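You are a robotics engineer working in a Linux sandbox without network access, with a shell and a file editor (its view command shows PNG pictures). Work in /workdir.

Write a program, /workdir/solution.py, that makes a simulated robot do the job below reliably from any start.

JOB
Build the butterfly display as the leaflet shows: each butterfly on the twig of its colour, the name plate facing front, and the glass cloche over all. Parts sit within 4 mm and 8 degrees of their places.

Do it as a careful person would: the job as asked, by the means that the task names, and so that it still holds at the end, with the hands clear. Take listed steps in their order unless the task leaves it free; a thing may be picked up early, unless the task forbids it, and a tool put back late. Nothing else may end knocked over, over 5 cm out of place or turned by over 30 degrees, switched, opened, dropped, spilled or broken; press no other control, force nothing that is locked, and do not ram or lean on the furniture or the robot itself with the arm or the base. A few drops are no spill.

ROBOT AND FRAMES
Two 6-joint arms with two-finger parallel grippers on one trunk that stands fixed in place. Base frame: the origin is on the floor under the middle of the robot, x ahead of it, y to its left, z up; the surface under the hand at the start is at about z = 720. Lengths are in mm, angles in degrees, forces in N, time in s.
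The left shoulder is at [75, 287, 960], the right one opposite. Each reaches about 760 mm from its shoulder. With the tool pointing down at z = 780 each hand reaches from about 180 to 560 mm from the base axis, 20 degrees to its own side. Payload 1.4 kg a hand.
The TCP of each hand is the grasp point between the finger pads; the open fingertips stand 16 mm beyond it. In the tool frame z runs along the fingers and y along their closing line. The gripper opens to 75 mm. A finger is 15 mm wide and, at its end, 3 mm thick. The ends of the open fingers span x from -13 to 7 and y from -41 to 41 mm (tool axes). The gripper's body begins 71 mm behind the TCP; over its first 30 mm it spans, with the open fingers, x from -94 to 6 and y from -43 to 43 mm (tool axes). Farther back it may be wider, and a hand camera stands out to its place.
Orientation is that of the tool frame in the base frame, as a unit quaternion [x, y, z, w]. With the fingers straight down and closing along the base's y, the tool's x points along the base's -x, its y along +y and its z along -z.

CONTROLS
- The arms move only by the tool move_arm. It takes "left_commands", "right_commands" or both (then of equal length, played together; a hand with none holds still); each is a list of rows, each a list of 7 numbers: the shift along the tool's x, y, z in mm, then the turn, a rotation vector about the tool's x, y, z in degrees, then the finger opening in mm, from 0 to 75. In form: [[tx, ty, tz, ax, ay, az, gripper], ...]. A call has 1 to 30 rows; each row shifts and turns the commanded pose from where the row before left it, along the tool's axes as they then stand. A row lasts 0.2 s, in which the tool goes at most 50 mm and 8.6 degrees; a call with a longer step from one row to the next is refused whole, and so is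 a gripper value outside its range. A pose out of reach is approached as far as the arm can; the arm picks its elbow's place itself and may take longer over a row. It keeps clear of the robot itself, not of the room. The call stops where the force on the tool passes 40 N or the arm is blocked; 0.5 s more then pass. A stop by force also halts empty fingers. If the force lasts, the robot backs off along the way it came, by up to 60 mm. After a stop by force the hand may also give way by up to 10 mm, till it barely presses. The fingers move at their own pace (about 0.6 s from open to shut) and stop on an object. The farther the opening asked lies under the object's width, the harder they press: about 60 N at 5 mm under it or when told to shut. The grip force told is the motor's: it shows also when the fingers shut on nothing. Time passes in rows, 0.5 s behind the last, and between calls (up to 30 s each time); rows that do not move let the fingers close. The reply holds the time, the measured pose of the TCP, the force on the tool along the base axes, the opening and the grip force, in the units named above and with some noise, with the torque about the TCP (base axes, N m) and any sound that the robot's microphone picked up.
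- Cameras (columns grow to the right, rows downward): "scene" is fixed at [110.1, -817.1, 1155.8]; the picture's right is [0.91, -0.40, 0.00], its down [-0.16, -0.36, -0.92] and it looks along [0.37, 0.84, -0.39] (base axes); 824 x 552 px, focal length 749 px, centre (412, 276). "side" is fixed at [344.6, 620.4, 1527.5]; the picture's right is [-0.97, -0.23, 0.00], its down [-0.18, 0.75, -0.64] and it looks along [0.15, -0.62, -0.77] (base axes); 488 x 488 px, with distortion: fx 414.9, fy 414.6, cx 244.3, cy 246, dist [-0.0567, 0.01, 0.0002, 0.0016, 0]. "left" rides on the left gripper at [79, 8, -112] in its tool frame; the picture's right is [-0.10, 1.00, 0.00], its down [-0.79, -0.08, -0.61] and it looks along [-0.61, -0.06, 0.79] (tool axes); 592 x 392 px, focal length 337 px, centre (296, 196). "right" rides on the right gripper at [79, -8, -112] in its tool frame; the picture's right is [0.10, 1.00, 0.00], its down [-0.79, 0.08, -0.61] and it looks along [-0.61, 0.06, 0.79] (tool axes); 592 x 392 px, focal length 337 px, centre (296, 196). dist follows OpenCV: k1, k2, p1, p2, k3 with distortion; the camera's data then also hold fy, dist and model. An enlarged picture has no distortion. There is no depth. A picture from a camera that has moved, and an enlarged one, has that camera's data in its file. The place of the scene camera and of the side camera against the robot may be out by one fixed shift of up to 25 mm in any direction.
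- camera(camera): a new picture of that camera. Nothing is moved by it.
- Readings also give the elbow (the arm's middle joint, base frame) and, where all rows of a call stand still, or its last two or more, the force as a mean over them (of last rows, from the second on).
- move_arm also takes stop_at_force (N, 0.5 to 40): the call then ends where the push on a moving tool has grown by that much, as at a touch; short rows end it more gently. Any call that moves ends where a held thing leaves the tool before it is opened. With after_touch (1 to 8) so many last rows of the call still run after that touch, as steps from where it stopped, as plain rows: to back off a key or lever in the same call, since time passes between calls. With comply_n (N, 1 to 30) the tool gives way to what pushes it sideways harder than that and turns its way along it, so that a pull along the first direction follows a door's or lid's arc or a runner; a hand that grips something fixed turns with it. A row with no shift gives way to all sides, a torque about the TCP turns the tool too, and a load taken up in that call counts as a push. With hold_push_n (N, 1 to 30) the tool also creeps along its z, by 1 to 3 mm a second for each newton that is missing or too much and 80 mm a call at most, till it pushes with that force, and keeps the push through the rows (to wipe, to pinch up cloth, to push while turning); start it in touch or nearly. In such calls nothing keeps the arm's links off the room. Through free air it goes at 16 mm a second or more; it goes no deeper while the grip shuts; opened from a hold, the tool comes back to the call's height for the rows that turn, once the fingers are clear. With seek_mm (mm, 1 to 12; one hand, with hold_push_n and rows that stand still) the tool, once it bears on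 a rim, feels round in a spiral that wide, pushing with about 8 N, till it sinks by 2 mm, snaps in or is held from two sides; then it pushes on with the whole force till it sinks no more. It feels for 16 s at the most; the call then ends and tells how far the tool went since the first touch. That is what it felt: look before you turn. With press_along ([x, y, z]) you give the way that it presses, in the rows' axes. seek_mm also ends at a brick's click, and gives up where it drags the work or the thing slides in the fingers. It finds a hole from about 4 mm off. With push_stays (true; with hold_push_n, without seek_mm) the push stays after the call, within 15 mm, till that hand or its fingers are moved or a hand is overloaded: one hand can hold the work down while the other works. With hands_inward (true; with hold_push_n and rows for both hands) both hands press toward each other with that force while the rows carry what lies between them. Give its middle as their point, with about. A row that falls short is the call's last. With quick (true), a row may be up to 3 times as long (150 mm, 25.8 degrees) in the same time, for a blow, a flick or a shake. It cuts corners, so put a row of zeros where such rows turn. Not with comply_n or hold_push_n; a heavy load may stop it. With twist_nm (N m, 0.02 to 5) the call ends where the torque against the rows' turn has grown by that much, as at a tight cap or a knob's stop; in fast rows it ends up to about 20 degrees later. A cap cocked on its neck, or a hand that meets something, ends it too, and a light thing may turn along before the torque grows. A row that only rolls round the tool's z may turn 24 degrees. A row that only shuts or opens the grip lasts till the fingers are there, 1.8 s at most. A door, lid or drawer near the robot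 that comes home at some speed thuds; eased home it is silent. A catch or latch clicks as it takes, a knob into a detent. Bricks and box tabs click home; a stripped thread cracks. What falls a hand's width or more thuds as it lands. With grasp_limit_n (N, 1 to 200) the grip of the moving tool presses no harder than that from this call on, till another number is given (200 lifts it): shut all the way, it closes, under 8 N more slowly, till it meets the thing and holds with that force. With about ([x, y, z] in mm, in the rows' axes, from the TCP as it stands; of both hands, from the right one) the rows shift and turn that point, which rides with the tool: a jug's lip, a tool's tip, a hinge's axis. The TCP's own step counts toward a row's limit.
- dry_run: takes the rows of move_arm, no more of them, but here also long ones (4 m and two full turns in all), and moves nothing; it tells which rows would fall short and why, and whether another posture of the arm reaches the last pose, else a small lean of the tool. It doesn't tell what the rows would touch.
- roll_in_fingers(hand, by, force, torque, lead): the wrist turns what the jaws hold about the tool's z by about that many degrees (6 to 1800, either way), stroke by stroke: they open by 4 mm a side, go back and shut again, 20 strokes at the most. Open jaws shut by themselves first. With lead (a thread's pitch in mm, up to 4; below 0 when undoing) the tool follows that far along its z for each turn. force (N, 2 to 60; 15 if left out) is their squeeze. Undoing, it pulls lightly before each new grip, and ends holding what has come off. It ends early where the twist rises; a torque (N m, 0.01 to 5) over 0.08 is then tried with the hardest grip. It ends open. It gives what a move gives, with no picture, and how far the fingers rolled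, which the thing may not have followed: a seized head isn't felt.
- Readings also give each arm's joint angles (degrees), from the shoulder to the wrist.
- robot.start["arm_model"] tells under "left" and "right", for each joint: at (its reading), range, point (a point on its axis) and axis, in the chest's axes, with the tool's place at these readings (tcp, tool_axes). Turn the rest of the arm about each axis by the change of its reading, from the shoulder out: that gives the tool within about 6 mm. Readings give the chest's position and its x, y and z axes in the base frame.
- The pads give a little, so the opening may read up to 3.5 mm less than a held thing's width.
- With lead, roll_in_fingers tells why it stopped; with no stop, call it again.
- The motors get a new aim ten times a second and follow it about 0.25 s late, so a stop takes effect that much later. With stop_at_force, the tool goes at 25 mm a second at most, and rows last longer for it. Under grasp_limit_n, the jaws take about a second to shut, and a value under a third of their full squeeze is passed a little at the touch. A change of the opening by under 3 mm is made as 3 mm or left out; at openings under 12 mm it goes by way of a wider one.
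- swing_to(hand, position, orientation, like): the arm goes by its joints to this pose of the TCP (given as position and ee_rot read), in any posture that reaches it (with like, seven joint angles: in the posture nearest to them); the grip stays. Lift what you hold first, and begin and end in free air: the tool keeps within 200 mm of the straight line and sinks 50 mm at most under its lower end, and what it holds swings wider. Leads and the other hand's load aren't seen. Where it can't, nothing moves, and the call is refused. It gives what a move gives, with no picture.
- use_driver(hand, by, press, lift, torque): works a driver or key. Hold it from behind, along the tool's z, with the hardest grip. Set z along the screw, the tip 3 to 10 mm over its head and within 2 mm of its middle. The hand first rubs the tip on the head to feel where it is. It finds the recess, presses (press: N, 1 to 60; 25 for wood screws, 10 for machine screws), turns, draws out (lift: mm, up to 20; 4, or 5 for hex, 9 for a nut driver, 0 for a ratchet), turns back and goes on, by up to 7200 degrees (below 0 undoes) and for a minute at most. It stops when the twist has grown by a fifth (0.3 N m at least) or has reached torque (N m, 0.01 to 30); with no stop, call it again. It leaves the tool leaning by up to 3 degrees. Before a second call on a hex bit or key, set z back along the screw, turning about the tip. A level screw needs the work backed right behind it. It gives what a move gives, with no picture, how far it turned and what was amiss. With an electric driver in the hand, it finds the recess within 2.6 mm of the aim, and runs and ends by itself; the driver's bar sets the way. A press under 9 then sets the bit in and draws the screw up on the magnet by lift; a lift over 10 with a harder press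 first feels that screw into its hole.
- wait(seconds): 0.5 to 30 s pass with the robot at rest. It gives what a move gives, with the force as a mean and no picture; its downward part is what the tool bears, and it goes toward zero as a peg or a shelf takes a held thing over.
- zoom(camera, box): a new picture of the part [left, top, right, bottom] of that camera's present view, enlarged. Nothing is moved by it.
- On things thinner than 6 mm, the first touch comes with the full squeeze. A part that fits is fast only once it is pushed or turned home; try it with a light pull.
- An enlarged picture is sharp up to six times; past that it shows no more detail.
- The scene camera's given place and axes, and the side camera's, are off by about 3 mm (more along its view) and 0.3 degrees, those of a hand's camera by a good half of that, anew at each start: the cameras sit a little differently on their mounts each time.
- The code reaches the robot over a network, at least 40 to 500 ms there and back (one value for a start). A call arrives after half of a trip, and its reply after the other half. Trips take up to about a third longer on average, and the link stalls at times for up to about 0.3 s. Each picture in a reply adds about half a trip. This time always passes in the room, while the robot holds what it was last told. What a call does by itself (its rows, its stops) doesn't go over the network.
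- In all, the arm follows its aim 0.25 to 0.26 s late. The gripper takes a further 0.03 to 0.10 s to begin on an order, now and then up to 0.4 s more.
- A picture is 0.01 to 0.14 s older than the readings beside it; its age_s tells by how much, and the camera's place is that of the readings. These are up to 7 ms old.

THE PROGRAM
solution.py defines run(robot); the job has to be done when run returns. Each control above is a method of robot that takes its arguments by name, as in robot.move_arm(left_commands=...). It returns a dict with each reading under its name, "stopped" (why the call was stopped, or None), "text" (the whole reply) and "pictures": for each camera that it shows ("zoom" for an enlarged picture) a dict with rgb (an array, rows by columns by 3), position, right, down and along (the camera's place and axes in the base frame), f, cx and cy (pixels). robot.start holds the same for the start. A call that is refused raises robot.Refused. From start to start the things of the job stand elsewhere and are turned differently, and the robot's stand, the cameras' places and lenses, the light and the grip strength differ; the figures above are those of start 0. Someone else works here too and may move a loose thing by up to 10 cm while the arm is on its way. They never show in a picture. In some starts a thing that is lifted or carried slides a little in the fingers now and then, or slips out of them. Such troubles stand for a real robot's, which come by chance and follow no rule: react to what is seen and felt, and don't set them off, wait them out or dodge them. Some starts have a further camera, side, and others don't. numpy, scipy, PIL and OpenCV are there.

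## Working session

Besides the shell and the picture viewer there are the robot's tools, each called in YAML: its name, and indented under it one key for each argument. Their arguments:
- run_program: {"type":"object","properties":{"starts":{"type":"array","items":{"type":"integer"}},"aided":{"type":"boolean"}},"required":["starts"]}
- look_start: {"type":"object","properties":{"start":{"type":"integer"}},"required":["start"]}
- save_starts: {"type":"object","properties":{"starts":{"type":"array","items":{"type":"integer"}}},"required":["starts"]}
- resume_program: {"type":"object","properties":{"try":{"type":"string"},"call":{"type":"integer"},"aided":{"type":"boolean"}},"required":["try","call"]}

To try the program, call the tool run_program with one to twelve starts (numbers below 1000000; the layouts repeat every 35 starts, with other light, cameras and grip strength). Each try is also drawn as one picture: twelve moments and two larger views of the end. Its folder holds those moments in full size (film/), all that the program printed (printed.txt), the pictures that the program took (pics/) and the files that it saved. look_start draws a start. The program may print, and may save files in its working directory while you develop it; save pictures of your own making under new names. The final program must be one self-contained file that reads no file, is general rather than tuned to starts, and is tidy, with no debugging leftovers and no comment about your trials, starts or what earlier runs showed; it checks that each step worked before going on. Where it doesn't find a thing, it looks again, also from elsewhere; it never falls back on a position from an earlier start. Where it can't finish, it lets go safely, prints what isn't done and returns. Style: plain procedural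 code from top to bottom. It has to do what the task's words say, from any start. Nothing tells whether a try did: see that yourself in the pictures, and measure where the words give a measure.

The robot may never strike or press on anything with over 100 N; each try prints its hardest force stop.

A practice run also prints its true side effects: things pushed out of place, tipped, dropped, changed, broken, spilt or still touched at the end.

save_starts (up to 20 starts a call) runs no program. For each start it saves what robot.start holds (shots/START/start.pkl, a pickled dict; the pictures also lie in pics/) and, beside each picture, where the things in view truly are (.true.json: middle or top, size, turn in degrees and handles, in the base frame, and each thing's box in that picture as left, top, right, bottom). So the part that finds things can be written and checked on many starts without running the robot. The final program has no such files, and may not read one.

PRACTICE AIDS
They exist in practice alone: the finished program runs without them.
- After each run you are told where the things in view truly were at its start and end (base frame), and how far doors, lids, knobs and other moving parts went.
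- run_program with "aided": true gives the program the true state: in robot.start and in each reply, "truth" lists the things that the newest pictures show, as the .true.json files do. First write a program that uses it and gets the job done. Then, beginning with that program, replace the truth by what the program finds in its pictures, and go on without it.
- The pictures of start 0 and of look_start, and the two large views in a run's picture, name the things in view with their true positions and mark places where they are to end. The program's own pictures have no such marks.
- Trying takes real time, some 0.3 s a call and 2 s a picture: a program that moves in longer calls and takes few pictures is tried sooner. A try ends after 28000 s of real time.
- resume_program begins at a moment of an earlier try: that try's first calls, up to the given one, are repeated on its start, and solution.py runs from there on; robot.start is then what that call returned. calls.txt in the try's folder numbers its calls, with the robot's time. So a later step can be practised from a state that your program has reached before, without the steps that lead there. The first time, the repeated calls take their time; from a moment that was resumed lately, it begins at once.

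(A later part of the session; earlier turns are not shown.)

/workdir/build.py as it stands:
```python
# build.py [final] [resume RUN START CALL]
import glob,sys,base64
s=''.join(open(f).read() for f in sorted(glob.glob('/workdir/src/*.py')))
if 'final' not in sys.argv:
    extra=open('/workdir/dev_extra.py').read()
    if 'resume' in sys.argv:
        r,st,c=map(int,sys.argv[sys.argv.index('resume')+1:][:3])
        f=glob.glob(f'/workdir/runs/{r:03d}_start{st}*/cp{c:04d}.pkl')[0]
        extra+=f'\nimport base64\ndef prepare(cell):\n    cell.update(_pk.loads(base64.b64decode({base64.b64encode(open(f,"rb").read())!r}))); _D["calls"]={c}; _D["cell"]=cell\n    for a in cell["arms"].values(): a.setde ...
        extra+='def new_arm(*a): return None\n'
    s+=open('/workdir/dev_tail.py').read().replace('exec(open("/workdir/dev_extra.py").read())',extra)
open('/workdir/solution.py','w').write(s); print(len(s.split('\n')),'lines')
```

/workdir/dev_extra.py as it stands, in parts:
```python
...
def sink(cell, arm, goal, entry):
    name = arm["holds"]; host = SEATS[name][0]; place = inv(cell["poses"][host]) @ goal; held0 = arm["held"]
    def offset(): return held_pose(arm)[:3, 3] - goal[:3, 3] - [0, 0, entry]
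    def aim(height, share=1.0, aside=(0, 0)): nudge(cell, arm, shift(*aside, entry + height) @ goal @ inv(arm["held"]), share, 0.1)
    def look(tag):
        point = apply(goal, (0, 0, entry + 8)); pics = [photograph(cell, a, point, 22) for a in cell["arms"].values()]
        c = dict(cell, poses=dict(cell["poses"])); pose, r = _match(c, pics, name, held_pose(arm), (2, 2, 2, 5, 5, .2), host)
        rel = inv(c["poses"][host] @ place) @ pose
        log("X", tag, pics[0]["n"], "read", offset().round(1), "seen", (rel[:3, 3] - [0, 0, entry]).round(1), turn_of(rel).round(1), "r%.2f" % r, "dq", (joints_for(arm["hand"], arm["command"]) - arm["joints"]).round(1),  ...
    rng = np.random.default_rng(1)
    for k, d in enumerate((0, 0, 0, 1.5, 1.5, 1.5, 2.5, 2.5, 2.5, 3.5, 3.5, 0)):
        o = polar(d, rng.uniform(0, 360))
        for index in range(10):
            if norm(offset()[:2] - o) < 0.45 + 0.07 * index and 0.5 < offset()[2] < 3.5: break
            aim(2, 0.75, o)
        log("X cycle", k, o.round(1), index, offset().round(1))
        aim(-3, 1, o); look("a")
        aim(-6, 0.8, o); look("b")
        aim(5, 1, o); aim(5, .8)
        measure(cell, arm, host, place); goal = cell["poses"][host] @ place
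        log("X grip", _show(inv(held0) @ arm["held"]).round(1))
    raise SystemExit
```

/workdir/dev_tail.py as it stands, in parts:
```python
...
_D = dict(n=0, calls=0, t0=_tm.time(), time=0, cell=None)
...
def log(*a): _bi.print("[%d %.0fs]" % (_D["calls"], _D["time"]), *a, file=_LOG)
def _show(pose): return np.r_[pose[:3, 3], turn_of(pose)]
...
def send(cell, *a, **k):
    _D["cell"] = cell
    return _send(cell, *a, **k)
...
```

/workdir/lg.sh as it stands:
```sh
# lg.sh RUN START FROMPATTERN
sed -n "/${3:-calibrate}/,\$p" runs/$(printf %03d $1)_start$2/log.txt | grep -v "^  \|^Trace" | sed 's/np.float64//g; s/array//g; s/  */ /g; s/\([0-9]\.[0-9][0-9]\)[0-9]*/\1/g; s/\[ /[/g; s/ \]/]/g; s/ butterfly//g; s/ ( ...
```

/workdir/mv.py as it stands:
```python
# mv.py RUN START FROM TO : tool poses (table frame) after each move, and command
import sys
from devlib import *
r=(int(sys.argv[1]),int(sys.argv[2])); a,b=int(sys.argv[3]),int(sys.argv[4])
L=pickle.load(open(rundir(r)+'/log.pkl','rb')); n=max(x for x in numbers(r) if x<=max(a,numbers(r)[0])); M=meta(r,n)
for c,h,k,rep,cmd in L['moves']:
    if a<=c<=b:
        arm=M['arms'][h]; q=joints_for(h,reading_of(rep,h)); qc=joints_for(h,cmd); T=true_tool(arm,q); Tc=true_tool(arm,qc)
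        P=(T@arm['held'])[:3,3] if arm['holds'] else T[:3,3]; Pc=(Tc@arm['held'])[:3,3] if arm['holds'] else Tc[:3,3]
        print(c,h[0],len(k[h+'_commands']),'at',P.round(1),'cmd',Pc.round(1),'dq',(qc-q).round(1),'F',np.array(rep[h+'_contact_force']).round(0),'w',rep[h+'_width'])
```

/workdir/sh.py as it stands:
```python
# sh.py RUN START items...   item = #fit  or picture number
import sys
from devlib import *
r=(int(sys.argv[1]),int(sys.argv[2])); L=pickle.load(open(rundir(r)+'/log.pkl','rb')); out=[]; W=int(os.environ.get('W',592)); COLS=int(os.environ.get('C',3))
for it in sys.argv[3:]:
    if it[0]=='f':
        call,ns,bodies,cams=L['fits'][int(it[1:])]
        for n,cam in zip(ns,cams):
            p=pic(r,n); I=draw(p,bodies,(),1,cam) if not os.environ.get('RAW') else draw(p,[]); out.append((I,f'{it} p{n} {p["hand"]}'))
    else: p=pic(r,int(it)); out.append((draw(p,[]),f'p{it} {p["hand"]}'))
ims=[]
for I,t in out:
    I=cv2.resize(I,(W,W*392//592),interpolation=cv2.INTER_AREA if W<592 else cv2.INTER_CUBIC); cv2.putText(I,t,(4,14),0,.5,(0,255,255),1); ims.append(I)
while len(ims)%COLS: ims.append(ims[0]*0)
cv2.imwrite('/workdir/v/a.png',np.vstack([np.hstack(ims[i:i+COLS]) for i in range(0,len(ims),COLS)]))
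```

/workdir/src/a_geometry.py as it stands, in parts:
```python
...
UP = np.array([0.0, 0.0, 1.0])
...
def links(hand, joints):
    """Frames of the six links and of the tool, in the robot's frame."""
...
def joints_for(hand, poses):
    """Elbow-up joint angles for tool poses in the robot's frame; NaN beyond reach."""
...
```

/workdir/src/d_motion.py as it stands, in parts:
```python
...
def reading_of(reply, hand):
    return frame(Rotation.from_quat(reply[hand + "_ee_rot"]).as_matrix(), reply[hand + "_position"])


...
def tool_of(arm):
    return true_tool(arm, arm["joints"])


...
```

```bash
cd /workdir && ./lg.sh 18 7 "=====" | grep -v " match " | cut -c1-150
```

```text
[548 0s] ===== yellow
[552 965s] locate
[552 965s] is_seated yellow False [-72.5 -408.7 -105.4 0.2 -0.4 0.6]
[552 965s] plan yellow merit -2 right [0 0 18] y-79 p0
[566 987s] take width 10.4
[580 1009s] X cycle 0 [-0. -0.] 3 [0.5 -0.4 2.]
[583 1010s] X a 582 read [1.4 0.8 -0.5] seen [1.1 1.9 0.6] [1.5 0.1 -0.2] r0.65 dq [-0. 0.4 -0.5 0.3 -0.1 0.] w 10.4
[586 1013s] X b 585 read [-0.8 0.1 -5.2] seen [-0.4 1. -3.9] [2.7 -0. -0.2] r0.61 dq [0.1 0.6 -1. 0.6 -0.2 -0.] w 10.4
[590 1017s] X grip [0.2 0.1 0.1 -0.2 -0.1 -0.]
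[593 1022s] X cycle 1 [0. -0.] 3 [-0.3 0. 1.5]
[596 1024s] X a 595 read [0.5 -0.3 -0.4] seen [0.1 0.9 0.4] [2.1 0. -0.1] r0.67 dq [-0.2 0.5 -0.7 0.6 0.3 -0.3] w 10.4
[599 1026s] X b 598 read [-0.1 -1.2 -5.] seen [-0.2 -0.4 -4.4] [1.8 0.3 -0.1] r0.67 dq [0. 0.5 -0.7 0.5 0.2 -0.] w 10.4
[603 1030s] X grip [0.2 0.3 0.2 0.1 -0.1 -0.1]
[606 1035s] X cycle 2 [0. 0.] 3 [-0.2 -0.6 2.2]
[609 1037s] X a 608 read [0.8 0.2 -0.] seen [0.5 0.8 0.7] [1.5 0.1 -0.2] r0.66 dq [-0. 0.4 -0.4 0.3 0.3 -0.] w 10.4
[612 1039s] X b 611 read [0.2 0. -4.3] seen [-0.1 0.8 -3.7] [1.4 0. -0.1] r0.66 dq [-0. 0.6 -0.5 0.4 0.4 -0.1] w 10.4
[616 1043s] X grip [-0.4 1.1 0.1 1. 0.9 -0.]
[620 1050s] X cycle 3 [1.4 -0.5] 4 [1.4 -0.2 1.9]
[623 1051s] X a 622 read [3. 0.4 -0.2] seen [2.8 -0. -0.] [-0.7 -1.4 -0.1] r0.66 dq [0.1 0.7 -0.7 0.6 0. -0.1] w 10.4
[626 1054s] X b 625 read [0.1 0.3 -4.8] seen [1.3 2.6 -1.6] [1.9 2. 0.4] r0.61 dq [-0. 0.6 -0.6 0.2 -0.2 -0.1] w 10.4
[630 1058s] X grip [-0.2 0.4 0.2 0.1 0.5 -0.]
[633 1063s] X cycle 4 [-0.6 1.4] 3 [-0.1 0.9 3.]
[636 1064s] X a 635 read [0.7 2.6 -1.7] seen [1.1 2.6 -0.5] [3.3 0.3 -0.2] r0.67 dq [0. 0.6 -0.5 0.3 0.3 -0.1] w 10.4
[639 1067s] X b 638 read [-1.3 1.3 -5.6] seen [-0.5 0.7 -3.3] [2. 0.3 -0.4] r0.64 dq [0.1 0.8 -0.9 0.5 0.2 -0.1] w 10.4
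[643 1071s] X grip [-0.3 0.4 0.3 0.4 1.2 -0.]
[648 1078s] X cycle 5 [-1.3 0.7] 5 [-1.6 0.8 1.7]
[651 1080s] X a 650 read [-1.6 2.1 -0.6] seen [-1.4 1.6 -0.6] [3.1 -0.2 0.1] r0.67 dq [-0.1 0.4 -0.4 0.2 -0. 0.1] w 10.4
[654 1082s] X b 653 read [-2. 1.7 -4.8] seen [-0.6 0.3 -2.7] [2.2 0.1 -0.1] r0.65 dq [-0.1 0.9 -1. 0.8 -0.1 -0.1] w 10.4
[658 1087s] X grip [-0.3 0.7 0.3 0.3 0.9 -0.]
[660 1090s] X cycle 6 [1.2 -2.2] 2 [1. -2.4 2.7]
[663 1092s] X a 662 read [2.1 -2. 0.8] seen [2.2 -1.5 1.4] [1.1 -0.9 0.1] r0.65 dq [-0.2 0.7 -0.4 0.3 0.3 0.2] w 10.4
[666 1095s] X b 665 read [-0.2 -1.6 -4.2] seen [1.8 -0.7 -2.] [3.7 0.8 0.3] r0.61 dq [-0.2 0.8 -0.5 0.1 0. 0.] w 10.4
[670 1098s] X grip [0.1 0.2 0.3 0.1 0.9 -0.]
[675 1106s] X cycle 7 [-2.1 1.4] 5 [-2.1 2. 2.]
[678 1107s] X a 677 read [-1.6 1. -0.1] seen [-1.7 1.8 0.5] [0.4 -1.5 0.] r0.68 dq [-0.1 0.5 -0.4 0.4 0. -0.1] w 10.4
[681 1110s] X b 680 read [-2.5 0.9 -3.8] seen [-1.3 -0.6 -3.1] [3.8 -0.5 0.] r0.65 dq [-0.2 0.5 -0.3 0.1 0.1 0.1] w 10.4
[685 1114s] X grip [-0.3 0.5 0.2 0.1 0.9 0.]
[686 1117s] X cycle 8 [-2.4 -0.8] 1 [-2.1 -0.5 2.5]
[689 1118s] X a 688 read [-1.3 -0.5 -0.9] seen [-0.9 -0.1 -0.] [1.8 -1.5 -0.1] r0.67 dq [0.1 0.8 -1.1 1. -0.1 0.4] w 10.4
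[692 1121s] X b 691 read [-1.4 -1.9 -4.4] seen [-0.4 -0.2 -2.9] [1.7 -0.8 -2.2] r0.65 dq [0. 0.8 -0.9 0.7 0.2 0.1] w 10.4
[696 1125s] X grip [-0.1 0.2 0.4 0.2 0.4 0.1]
[699 1130s] X cycle 9 [3.4 0.6] 3 [3.1 0.8 2.5]
[702 1131s] X a 701 read [4.8 1.5 -1.2] seen [5.1 2.2 -0.] [0.8 -1. 0.] r0.65 dq [-0.1 0.6 -0.5 0.4 -0.2 0.2] w 10.4
[705 1134s] X b 704 read [4.8 1. -3.2] seen [6. -0.6 -3.] [3.8 0.1 -0.1] r0.66 dq [-0. 0.6 -0.1 0.1 -0.3 0.] w 10.4
[709 1138s] X grip [-0.1 0.6 -0.2 1.9 0.8 0.1]
[713 1144s] X cycle 10 [0.1 -3.5] 4 [0.1 -3.9 1.8]
[716 1146s] X a 715 read [2. -3.1 0.3] seen [1.8 -3.1 0.9] [-0.4 -1.2 0.1] r0.64 dq [0. 0.2 0.1 -0.1 0.1 0.2] w 10.4
[719 1149s] X b 718 read [-1.1 -2.3 -4.1] seen [0.3 -0.6 -1.5] [0.7 0.6 0.7] r0.66 dq [0. 0.6 -0.4 0.1 -0.4 0.2] w 10.4
[723 1152s] X grip [-0.2 0.6 0.3 0.6 0.2 0.1]
[725 1157s] X cycle 11 [-0. -0.] 2 [-0.2 0.4 3.4]
[728 1158s] X a 727 read [-0.1 -0.6 -3.1] seen [0.1 -0.2 -2.8] [1.4 -1.2 -0.1] r0.59 dq [-0.1 0.8 -0.8 0.6 0.4 0.2] w 10.4
[731 1161s] X b 730 read [-0.2 -0.1 -4.9] seen [-0.2 0.1 -4.9] [1.1 -0.2 -0.3] r0.66 dq [0.1 0.8 -0.8 0.5 0. 0.1] w 10.4
[735 1165s] X grip [0. 0.4 0.5 0.3 0.1 0.1]
[735 1165s] PRINT calls 735 robot time 1165 real 1282
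```

```bash
cd /workdir && python3 - <<'E'
s=open('dev_extra.py').read()
s=s.replace('''(0, 0, 0, 1.5, 1.5, 1.5, 2.5, 2.5, 2.5, 3.5, 3.5, 0)''','(0, 1.5, 2.5, 2.5, 3.5, 3.5, 3.5, 0)')
s=s.replace('''        aim(-3, 1, o); look("a")
        aim(-6, 0.8, o); look("b")
''','''        down = tool_of(arm)[:3, :3].T @ -UP; before = reading_of(_D["reply"], arm["hand"]) if arm["hand"] + "_position" in _D["reply"] else None
        q0 = arm["joints"].copy()
        send(cell, arm, [arm["command"]] * 3, hold_push_n=3, seek_mm=3.5, press_along=[float(x) for x in down])
        log("X text", [l for l in _D["reply"]["text"].split("\\n") if not l.startswith(("left_", "right_j", "right_e", "chest", "right_p", "right_w", "right_g"))])
        arm["command"] = links(arm["hand"], joints_for(arm["hand"], arm["command"]) + arm["joints"] - q0)[-1]
        look("s"); log("X host", _show(cell["poses"][host]).round(1))
''')
open('dev_extra.py','w').write(s)
E
python3 build.py resume 17 7 548
```

```text
1891 lines
```

resume_program:
  try: "017_start7"
  call: 548

```text
start 7: the program ran to its end; ended at 1199 s after 112 calls; force stops 0; side effects: flutter yellow is still touched; picture: runs/019_start7/film.png
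truly, at the start (base frame, mm): round cloche base middle [419.0, -159.0, 747.0], turned -90.0 degrees; lower branch middle [350.0, 31.0, 765.0], turned -90.0 degrees; blue butterfly middle [400.0, -419.0, 763.0], turned -90.0 degrees; orange butterfly middle [476.0, -449.0, 763.0], turned -90.0 degrees; white butterfly middle [326.0, -464.0, 763.0], turned -90.0 degrees; green butterfly middle [475.0, -299.0, 763.0], turned -90.0 degrees; upper branch middle [439.0, 47.0, 764.0], turned 122.0 degrees; yellow butterfly middle [326.0, -539.0, 763.0], turned -90.0 degrees; red butterfly middle [475.0, -374.0, 763.0], turned -90.0 degrees; pink butterfly middle [325.0, -389.0, 763.0], turned -90.0 degrees; teal butterfly middle [401.0, -494.0, 763.0], turned -90.0 degrees; purple butterfly middle [400.0, -344.0, 763.0], turned -90.0 degrees; snail shell middle [342.0, 322.0, 735.0], turned -71.0 degrees; toadstool middle [280.0, 246.0, 750.0], turned -147.0 degrees; fir cone middle [275.0, 128.0, 751.0], turned -44.0 degrees; butterfly name plate middle [279.0, -159.0, 748.0], turned -90.0 degrees
truly, at the end (base frame, mm): round cloche base middle [420.0, -159.0, 747.0], turned -90.0 degrees; lower branch middle [440.0, -159.0, 784.0], turned -91.0 degrees; blue butterfly middle [424.0, -106.0, 816.0], turned -88.0 degrees; orange butterfly middle [423.0, -209.0, 816.0], turned -106.0 degrees; white butterfly middle [464.0, -133.0, 816.0], turned -96.0 degrees; green butterfly middle [465.0, -184.0, 816.0], turned -96.0 degrees; upper branch middle [420.0, -158.0, 837.0], turned -91.0 degrees; yellow butterfly middle [397.0, -127.0, 886.0], turned -96.0 degrees; red butterfly middle [475.0, -374.0, 763.0], turned -90.0 degrees; pink butterfly middle [444.0, -123.0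, 870.0], turned -89.0 degrees; teal butterfly middle [401.0, -494.0, 763.0], turned -90.0 degrees; purple butterfly middle [400.0, -344.0, 763.0], turned -90.0 degrees; snail shell middle [386.0, -160.0, 773.0], turned -20.0 degrees; toadstool middle [385.0, -117.0, 778.0], turned -179.0 degrees; fir cone middle [385.0, -202.0, 779.0], turned -112.0 degrees; butterfly name plate middle [360.0, -159.0, 771.0], turned -90.0 degrees
```

```bash
cd /workdir; W=400 ./lg.sh 19 7 "=====" | grep -v " match \| ! "
```

```text
[548 0s] ===== yellow
[552 965s] locate
[552 965s] is_seated yellow False [-72.7 -408.7 -105.3 0.2 -0.2 0.7]
[552 965s] plan yellow merit -2 right [0 0 18] y-79 p0
[565 986s] take width 10.4
[580 1010s] X cycle 0 [-0. -0.] 3 [-0.4 -0.2 2.]
[581 1029s] X text ['time: 1028.9', 'right_contact_force: [-3.1, 1.5, 5.6]', 'right_mean force: [-1.89, 1.26, 5.05]', 'right_moment: [0.03, 0.14, 0.02]', "right joints allow a turn about the tool's z of: [20.0, -220.0]", 'the right tool went since the first touch: [-0.4, 0.2, -2.5]']
[583 1029s] X s 582 read [-0.6 4.7 -19.] seen [-0.2 0.8 -18.3] [0.2 1.2 3.] r0.62 dq [0. 0.3 -0.5 0.3 0.2 0.4] w 10.4
[583 1029s] X host [4.1 0.9 36. 0.3 0.1 0.2]
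[587 1034s] X grip [0. -2.7 -2. -4.3 -0.3 -0.1]
[589 1040s] X cycle 1 [1.4 -0.5] 2 [1.5 -0.3 3.4]
[590 1046s] X text ['time: 1046.1', 'right_contact_force: [-0.3, 0.0, -0.3]', 'right_mean force: [-0.75, 0.3, 3.75]', 'right_moment: [0.02, 0.03, -0.04]', "right joints allow a turn about the tool's z of: [20.0, -220.0]", 'the right tool went since the first touch: [-0.7, 7.6, -12.2]', 'stopped in row 3 (right hand): it sank and bears again, or is held from two sides; the commanded pose is now the
[592 1046s] X s 591 read [1.5 11.3 -19.7] seen [2.7 12.3 -16.2] [2.6 0.2 -0.6] r0.69 dq [0.5 1.9 3.6 -6.5 2.6 -0.1] w 10.4
[592 1046s] X host [3.2 1.1 36. 0.8 1.2 -0.1]
[596 1051s] X grip [-0.1 -1.1 -0.2 -3.7 -0.5 -0.]
[601 1059s] X cycle 2 [1.5 2.] 5 [2.1 1.9 1.7]
[602 1079s] X text ['time: 1078.6', 'right_contact_force: [-3.0, 0.2, 5.3]', 'right_mean force: [-1.41, 0.85, 5.07]', 'right_moment: [0.0, 0.08, -0.06]', "right joints allow a turn about the tool's z of: [20.0, -220.0]", 'the right tool went since the first touch: [-0.8, 3.3, -2.6]']
[604 1079s] X s 603 read [-1. 11.4 -11.6] seen [-0.3 11.7 -9.3] [7.9 1. 2.7] r0.66 dq [0.1 0.1 -0.4 0.8 -0.1 0.2] w 10.4
[604 1079s] X host [3.9 0.3 36. 0.3 0.3 3.9]
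[608 1084s] X grip [-0.3 -0.3 -0.4 0.1 0.5 -0.]
[611 1089s] X cycle 3 [2.4 -0.8] 3 [2.5 -0.7 1.9]
[612 1108s] X text ['time: 1107.8', 'right_contact_force: [1.6, 0.4, 4.6]', 'right_mean force: [-0.63, 0.72, 5.05]', 'right_moment: [-0.1, 0.01, 0.08]', "right joints allow a turn about the tool's z of: [20.0, -220.0]", 'the right tool went since the first touch: [0.3, 2.1, -5.0]']
[614 1108s] X s 613 read [8.3 3.5 -17.7] seen [8.7 2.2 -16.2] [3.6 -1.6 2.1] r0.59 dq [-1. 0.5 4.5 -7.8 2. -1.4] w 10.4
[614 1108s] X host [3.9 0.5 35.9 -0.2 -0.4 3.]
[618 1113s] X grip [-0.5 0. 0.1 0. 0.5 -0.]
[621 1118s] X cycle 4 [-1.3 3.2] 3 [-0.8 3.3 2.2]
[622 1124s] X text ['time: 1123.6', 'right_contact_force: [-0.3, -0.2, 0.2]', 'right_mean force: [-0.81, -0.12, 3.97]', 'right_moment: [0.06, 0.03, 0.01]', "right joints allow a turn about the tool's z of: [10.0, -220.0]", 'the right tool went since the first touch: [-3.9, 8.7, -5.5]', 'stopped in row 3 (right hand): it sank and bears again, or is held from two sides; the commanded pose is now the
[624 1124s] X s 623 read [-5.4 15. -10.8] seen [-4.7 16.6 -10.1] [2.9 1.2 0.3] r0.65 dq [0.7 0.8 2.5 -3.8 2.5 0.1] w 10.4
[624 1124s] X host [4. 0.6 36.1 0.2 0.2 1.1]
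[628 1128s] X grip [0.5 0.3 0.1 -0.6 0.1 -0.]
[634 1136s] X cycle 5 [-3.1 1.6] 6 [-2.3 1.9 2.5]
[635 1149s] X text ['time: 1148.8', 'right_contact_force: [-1.0, 0.2, 1.6]', 'right_mean force: [-1.43, 0.78, 4.67]', 'right_moment: [0.06, 0.08, 0.0]', "right joints allow a turn about the tool's z of: [10.0, -230.0]", 'the right tool went since the first touch: [-2.0, 4.7, -8.0]', 'stopped in row 3 (right hand): it sank and bears again, or is held from two sides; the commanded pose is now the me
[637 1149s] X s 636 read [-4.5 12.5 -15.8] seen [-4.4 10.3 -14.] [0.5 1.5 1.9] r0.59 dq [-0.2 2.6 1.4 -3.4 3.4 -0.8] w 10.4
[637 1149s] X host [2.7 -0.9 36.4 -1.6 0.6 -0.3]
[641 1153s] X grip [-0.9 -1.6 1.2 -3.8 0.2 -0.1]
[643 1158s] X cycle 6 [1.6 -3.1] 2 [1.3 -3.1 3.2]
[644 1176s] X text ['time: 1176.5', 'right_contact_force: [-4.7, -0.1, 4.4]', 'right_mean force: [-1.08, 0.64, 5.17]', 'right_moment: [0.01, 0.03, -0.02]', "right joints allow a turn about the tool's z of: [20.0, -220.0]", 'the right tool went since the first touch: [-1.4, 6.4, -3.6]']
[646 1176s] X s 645 read [0.9 6.7 -10.] seen [1.8 7.1 -7.9] [5.3 -2.7 3.6] r0.60 dq [-0.4 2.4 1.4 -2.7 4.3 -1.3] w 10.4
[646 1176s] X host [3.8 0.3 36.1 0.2 0.2 0.5]
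[650 1182s] X grip [0.2 -0.9 1.6 -4.3 -0.7 -0.]
[653 1187s] X cycle 7 [-0. 0.] 3 [-0.1 -0. 2.6]
[654 1193s] X text ['time: 1192.7', 'right_contact_force: [-1.2, -1.4, 0.4]', 'right_mean force: [-0.53, -0.09, 3.57]', 'right_moment: [0.01, 0.01, 0.01]', "right joints allow a turn about the tool's z of: [10.0, -220.0]", 'the right tool went since the first touch: [-2.2, 0.3, -10.3]', 'stopped in row 3 (right hand): it sank and bears again, or is held from two sides; the commanded pose is now th
[656 1193s] X s 655 read [-2.6 5.1 -15.] seen [-1.1 3.1 -14.1] [4.3 0.6 -0.7] r0.66 dq [0.4 1.3 2.8 -4.2 1.2 0.2] w 10.4
[656 1193s] X host [3.2 1. 36.8 0.6 0.8 -1.9]
[660 1197s] X grip [-0.4 -0.7 1.7 -3.7 -0.5 -0.1]
[660 1197s] PRINT calls 660 robot time 1197 real 642
```

```bash
cd /workdir && for r in 018_start7 019_start7 017_start9 016_start7; do echo $r; ls -l --time-style=+%H:%M:%S runs/$r | awk '{print $6,$7}' | grep "p0.*png\|solution\|log.txt\|film.png" | sort | sed -n '1,2p;$p' | tr '\n' ' '; echo; grep -h "calls" runs/$r/printed.txt | tail -1; done; cat /tmp/load.txt | tail -3; du -sh runs; df -h /workdir | tail -1
```

```text
018_start7
00:00:00 film.png 14:38:38 solution.py 15:00:04 log.txt 
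019_start7
00:00:00 film.png 15:02:11 solution.py 15:12:57 log.txt 
017_start9
00:00:00 film.png 13:09:27 solution.py 13:44:07 log.txt 
calls 852 robot time 1208 real 2073
016_start7
00:00:00 film.png 12:00:38 solution.py 12:24:03 p0738.png 
calls 738 robot time 1132 real 1400
15:14:15 0.13 364 0.5 15796 python3.13; 0.5 13508 process_api; 0.3 0 kswapd0;
2.4G	runs
/dev/vda        252G  3.9G   78G   5% /
```

```bash
cd /workdir && for r in 018_start7 019_start7; do ls -l --time-style=+%H:%M:%S runs/$r | awk '{print $6,$7}' | grep "p0.*pkl\|cp0" | sort | awk 'NR%8==1' | tr '\n' ' '; echo; done; ls runs/019_start7/pics | head -3;  ls runs/017_start9/pics | wc -l; du -sh runs/017_start9/pics;  ls -l --time-style=+%H:%M:%S runs/017_start9 | awk '{print $6,$7}' | grep "cp0" | tr '\n' ' '
```

```text
14:53:48 cp0548.pkl 14:54:48 p0577.pkl 14:55:28 p0596.pkl 14:55:54 p0612.pkl 14:56:27 p0630.pkl 14:57:08 p0651.pkl 14:57:39 p0666.pkl 14:58:15 p0685.pkl 14:58:52 p0702.pkl 14:59:30 p0719.pkl 15:00:03 p0735.pkl 
15:02:15 cp0548.pkl 15:03:10 p0577.pkl 15:05:52 p0596.pkl 15:08:57 p0618.pkl 15:10:41 p0641.pkl 15:12:56 p0660.pkl 
605_zoom.json
605_zoom.png
607_zoom.json
538
81M	runs/017_start9/pics
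13:19:26 cp0080.pkl 13:21:26 cp0139.pkl 13:22:57 cp0179.pkl 13:25:01 cp0237.pkl 13:26:47 cp0289.pkl 13:28:12 cp0331.pkl 13:29:16 cp0364.pkl 13:30:28 cp0402.pkl 13:31:36 cp0438.pkl 13:33:09 cp0485.pkl 13:35:10 cp0549.pkl 13:36:19 cp0590.pkl 13:37:30 cp0626.pkl 13:38:50 cp0663.pkl 13:40:09 cp0705.pkl 13:41:11 cp0741.pkl 13:42:31 cp0784.pkl 13:42:42 cp0790.pkl 13:42:50 cp0796.pkl 13:42:58 cp0802.pkl 13:43:06 cp0808.pkl 13:43:14 cp0814.pkl 13:43:22 cp0820.pkl 13:43:30 cp0826.pkl 13:43:38 cp0832.pkl 13:43:46 cp0838.pkl 13:43:54 cp0844.pkl 
```

```bash
cd /workdir && ./lg.sh 17 0 "===== cloche" | grep -v "locate$\|PRINT" | head -24 | cut -c1-170; grep -n "   !" runs/017_start*/log.txt | cut -c1-170 | head -30
```

```text
[888 1347s] ===== cloche
[895 1359s] match #477 [891, 893, 895] cloche [56.7 350.2 -36.6 0. 0.3 -0.] d[-0.2 -1.1 0.1 0.1 0.2 -0.] r0.80 s[0.9]
[895 1359s] is_seated cloche False [56. 350.2 -24.6 0. 0.3 0.1]
[895 1359s] plan cloche merit -2 left [3 -3 200] y-50 p65
[910 1382s] take width 25.4
[918 1396s] match #479 [917, 918] cloche [5. 0.3 171. -1.2 -1.6 0.3] d[5.4 -0.1 0. -1.1 -1.8 0.3] r0.58 s[0.71 0.52]
[923 1401s] match #480 [922, 923] cloche [1.4 2.2 174.1 0.3 0.1 -0.1] d[1.1 0.4 0.3 -0. -0. -0.] r0.57 s[0.69 0.55]
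[928 1407s] match #483 [927, 928] cloche [-0.6 0.3 146.4 -0.3 0.1 0.7] d[-0.2 1.1 -1.4 -0.2 -0. 0.7] r0.52 s[0.59 0.7]
[934 1413s] match #485 [933, 934] cloche [0.7 -2.5 152.1 -0.1 -0.3 1.] d[-0.3 -0.6 0.2 0.1 -0. 1.2] r0.52 s[0.6 0.66]
[939 1419s] match #486 [938, 939] cloche [0. -0.2 115.6 0.4 -0.1 0.] d[-0.6 0.2 -0.5 0.2 0. -0.1] r0.57 s[0.63 0.71]
[943 1424s] match #488 [942, 943] cloche [-0. -2.1 92.6 -0.7 0.2 0.3] d[-1.7 -1.4 0.2 -0.9 0.6 0.] r0.50 s[0.51 0.57]
[945 1424s] match #490 [944, 945] cloche [-0.1 -1.7 92.7 -0.6 0.1 0.3] d[-0. 0.4 0.1 0.1 -0.1 0.] r0.52 s[0.54 0.57]
[952 1434s] match #493 [951, 952] cloche [2.3 3.3 59.3 0.9 0.1 0.5] d[2.2 3.2 -1.8 0.8 -0.1 0.4] r0.49 s[0.56 0.7]
[956 1437s] match #495 [955, 956] cloche [-0.8 2.9 61.9 0.2 0.7 0.1] d[-0.3 2.6 -1.9 0.2 0.7 -0.2] r0.59 s[0.63 0.7]
[962 1444s] match #496 [961, 962] cloche [-0.5 0. 64.1 -0.1 -0. 0.3] d[-0.2 0.2 -0.1 -0. -0. 0.1] r0.58 s[0.63 0.71]
[969 1452s] match #499 [968, 969] cloche [-2.4 -6. 36.5 0.1 -1.1 1.8] d[-0.6 -5.6 2.3 0.4 -1.3 1.6] r0.55 s[0.57 0.51]
[975 1458s] match #501 [974, 975] cloche [-1.2 0.1 36.5 -0.7 0.6 0.6] d[0.4 0.4 0.7 -0.5 0.2 0.5] r0.55 s[0.59 0.4]
[979 1462s] match #503 [978, 979] cloche [0.9 0.9 12.4 0. 0.4 0.6] d[1.1 0.1 0.2 0.3 0.1 -0.2] r0.52 s[0.56 0.45]
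[990 1478s] put
[992 1478s] match #505 [991, 992] cloche [-0.5 -3.9 -4.2 -0. 1.6 5.2] d[-6.2 3.2 -0.1 1.2 2.8 5.2] r0.47 s[0.49 0.47]
[992 1478s] is_seated cloche False [-0.5 -4. 7.3 0.3 1.5 4.8]
[992 1478s] ===== cloche
[999 1492s] match #507 [995, 997, 999] cloche [-0.4 2.9 -5.1 0. 1.6 5.2] d[0.2 6.8 -0.9 0. -0. 0.] r0.54 s[0.49 0.63]
[999 1492s] guesses cloche [0.25] (([174., 494., 68.]), 'tilt 0')
runs/017_start0/log.txt:383:[1109 1632s]    ! right stopped in row 6 (right hand): the force on the tool passed its limit at 42 N (the readings are from after the stop); 
runs/017_start0/log.txt:410:[1227 1870s]    ! right None ["right hand out of reach, approached as far as the arm can: row 9 (row 9: the arm would meet the robot's body; s
runs/017_start0/log.txt:463:[1479 2384s]    ! right None ["right hand out of reach, approached as far as the arm can: row 9 (row 9: the arm would meet the robot's body; s
runs/017_start0/log.txt:477:[1541 2503s]    ! right None ["right hand out of reach, approached as far as the arm can: row 9 (row 9: the arm would meet the robot's body; s
runs/017_start0/log.txt:496:[1627 2675s]    ! right None ["right hand out of reach, approached as far as the arm can: row 9 (row 9: the arm would meet the robot's body; s
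runs/017_start18/log.txt:514:[1613 2310s]    ! right stopped in row 1 (right hand): the force on the tool passed its limit at 42 N (the readings are from after the stop);
runs/017_start18/log.txt:516:[1619 2317s]    ! right stopped in row 1 (right hand): the force on the tool passed its limit at 40 N (the readings are from after the stop);
runs/017_start18/log.txt:518:[1626 2324s]    ! right stopped in row 1 (right hand): the force on the tool passed its limit at 43 N (the readings are from after the stop);
runs/017_start18/log.txt:520:[1632 2330s]    ! right stopped in row 1 (right hand): the force on the tool passed its limit at 41 N (the readings are from after the stop);
runs/017_start18/log.txt:522:[1638 2337s]    ! right stopped in row 1 (right hand): the force on the tool passed its limit at 42 N (the readings are from after the stop);
runs/017_start18/log.txt:523:[1641 2341s]    ! right stopped in row 1 (right hand): the force on the tool passed its limit at 40 N (the readings are from after the stop);
runs/017_start18/log.txt:606:[1814 2657s]    ! right None ['heard: thud, thud']
runs/017_start18/log.txt:715:[2086 3178s]    ! left None ['heard: thud']
runs/017_start7/log.txt:220:[584 1022s]    ! right None ['heard: thud']
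```

```bash
cd /workdir && python3 sh.py 17 0 f493 f499 f501 f503 f505 906 908; python3 mv.py 17 0 976 990
```

```text
976 l 1 at [-0.7  0.3 11.2] cmd [-13.6   8.4  11.3] dq [-0.1 -3.4  4.8 -1.6 -0.3  0.6] F [ 1.  0. -3.] w 25.4
977 r 5 at [ -96.2 -177.7  180.4] cmd [ -96.5 -176.2  184.5] dq [ 0.3  0.1 -1.1  1.3 -0.   0.2] F [6. 1. 2.] w 22.7
980 l 1 at [ 1.  -1.5  1.3] cmd [-15.3   7.8   1.2] dq [-0.1 -3.8  5.5 -1.6 -0.5  0.5] F [ 1.  0. -3.] w 25.4
981 l 1 at [-0.5 -1.3 -0.9] cmd [-17.8   8.7   1.1] dq [-0.1 -4.2  5.4 -1.1 -0.5  0.6] F [-1.  1. -5.] w 25.4
982 l 1 at [-0.  -3.1 -2.8] cmd [-19.4   9.7  -5.6] dq [-0.  -4.   5.9 -1.3 -0.5  0.6] F [ 2. -1. -2.] w 25.4
983 l 1 at [ 1.2 -4.2 -2.9] cmd [-21.2  11.8  -9.4] dq [ 0.1 -3.7  5.8 -0.6 -0.4  0.5] F [ 4. -2. -2.] w 25.4
984 l 1 at [ 1.8 -3.3 -3.8] cmd [-24.7  15.6 -18.9] dq [ 0.  -3.2  6.4 -0.9 -0.2  0.5] F [-1.  1. -1.] w 25.2
985 l 1 at [ 5.  -5.1 -4.1] cmd [ -0.6  -0.1 -10.9] dq [-0.   0.4 -0.1  1.1  0.3 -0.1] F [ 3. -3.  0.] w 25.2
986 l 1 at [ 5.1 -6.7 -5.3] cmd [ -6.7   6.  -20.8] dq [ 0.1  0.7  0.3  2.   0.7 -0.1] F [-7.  4. -3.] w 25.2
987 l 1 at [ 5.  -6.4 -5.1] cmd [-12.1  12.  -27.5] dq [ 0.2  0.9  0.7  2.6  1.  -0.1] F [-1. -1.  1.] w 25.2
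988 l 2 at [ 12.6 -11.   -1.1] cmd [-12.1  12.  -27.5] dq [ 0.2  0.7  0.8  4.1  0.8 -0.1] F [-2.  1. -0.] w 37.3
989 l 2 at [11.  -3.4  5.6] cmd [ 5.1 -0.5  4.5] dq [-0.  -0.6  0.6  0.6 -0.4  0.2] F [ 2. -2.  1.] w 37.3
990 l 2 at [-7.1 21.3 20.3] cmd [-16.9  26.   15.4] dq [-0.2 -0.6  0.9  1.1  0.   0.2] F [ 2. -2.  0.] w 37.3Traceback (most recent call last):
  File "/workdir/sh.py", line 10, in <module>
    else: p=pic(r,int(it)); out.append((draw(p,[]),f'p{it} {p["hand"]}'))
            ~~~^^^^^^^^^^^
  File "/workdir/devlib.py", line 29, in pic
    m=meta(r,n); rgb=cv2.imread(f'{rundir(r)}/p{n:04d}.png')[:,:,::-1]
  File "/workdir/devlib.py", line 27, in meta
    def meta(r,n): return pickle.load(open(f'{rundir(r)}/p{n:04d}.pkl','rb'))
                                      ~~~~^^^^^^^^^^^^^^^^^^^^^^^^^^^^^^^^^^
FileNotFoundError: [Errno 2] No such file or directory: '/workdir/runs/017_start0/p0906.pkl'
```

View /workdir/v/a.png

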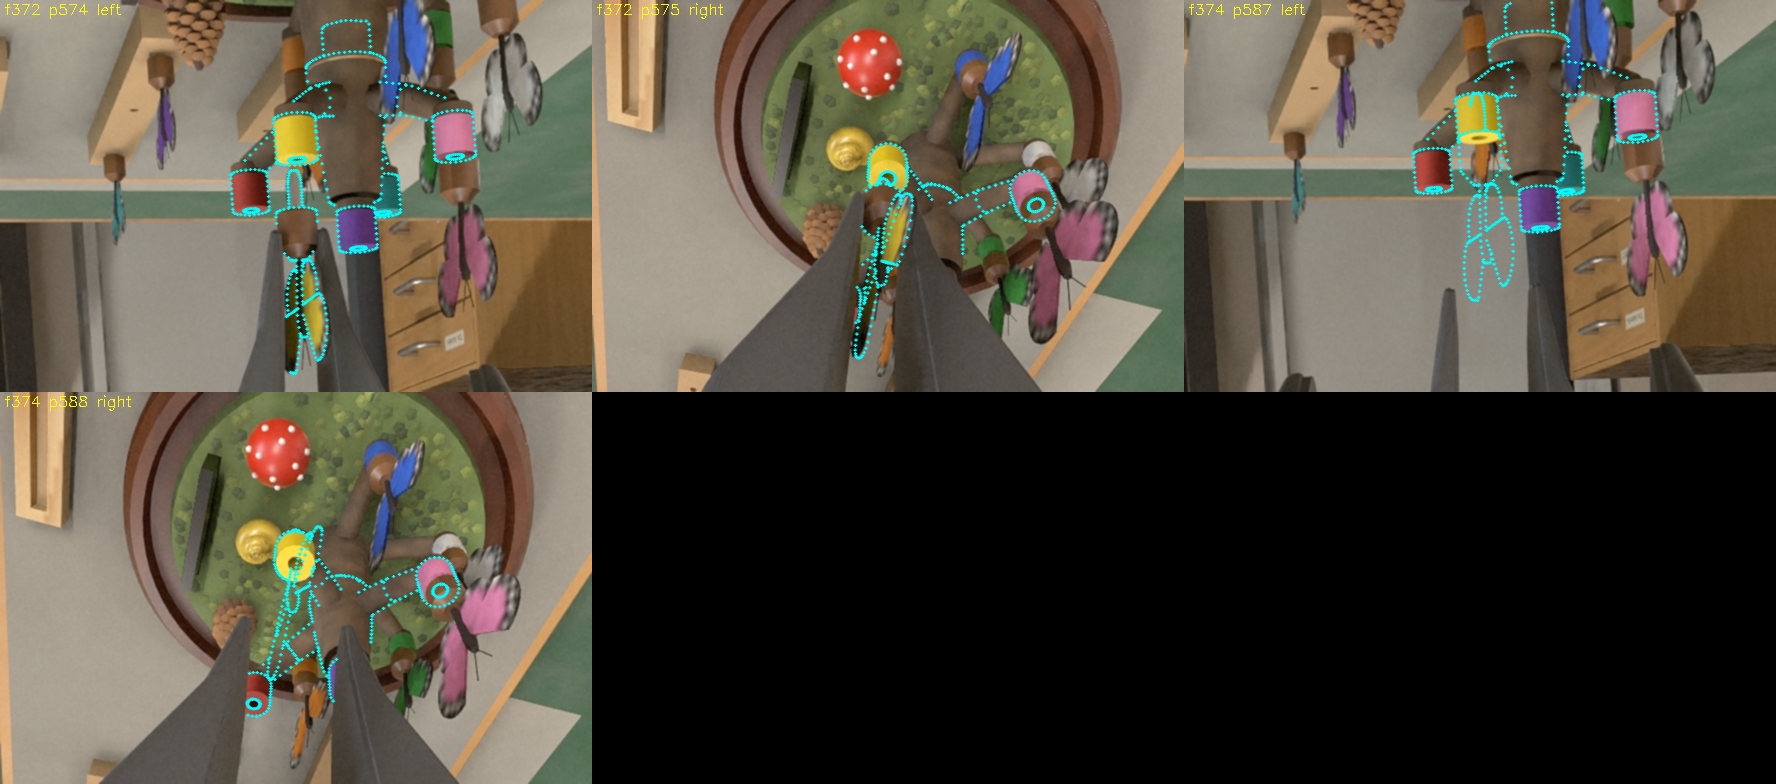

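```bash
cd /workdir && python3 sh.py 17 0 f493 f499 f501 f503 f505 $(ls runs/017_start0/p0{89[6-9],90?}.png 2>/dev/null | sed 's/.*p0//;s/.png//')
```

```text
(no output)
```

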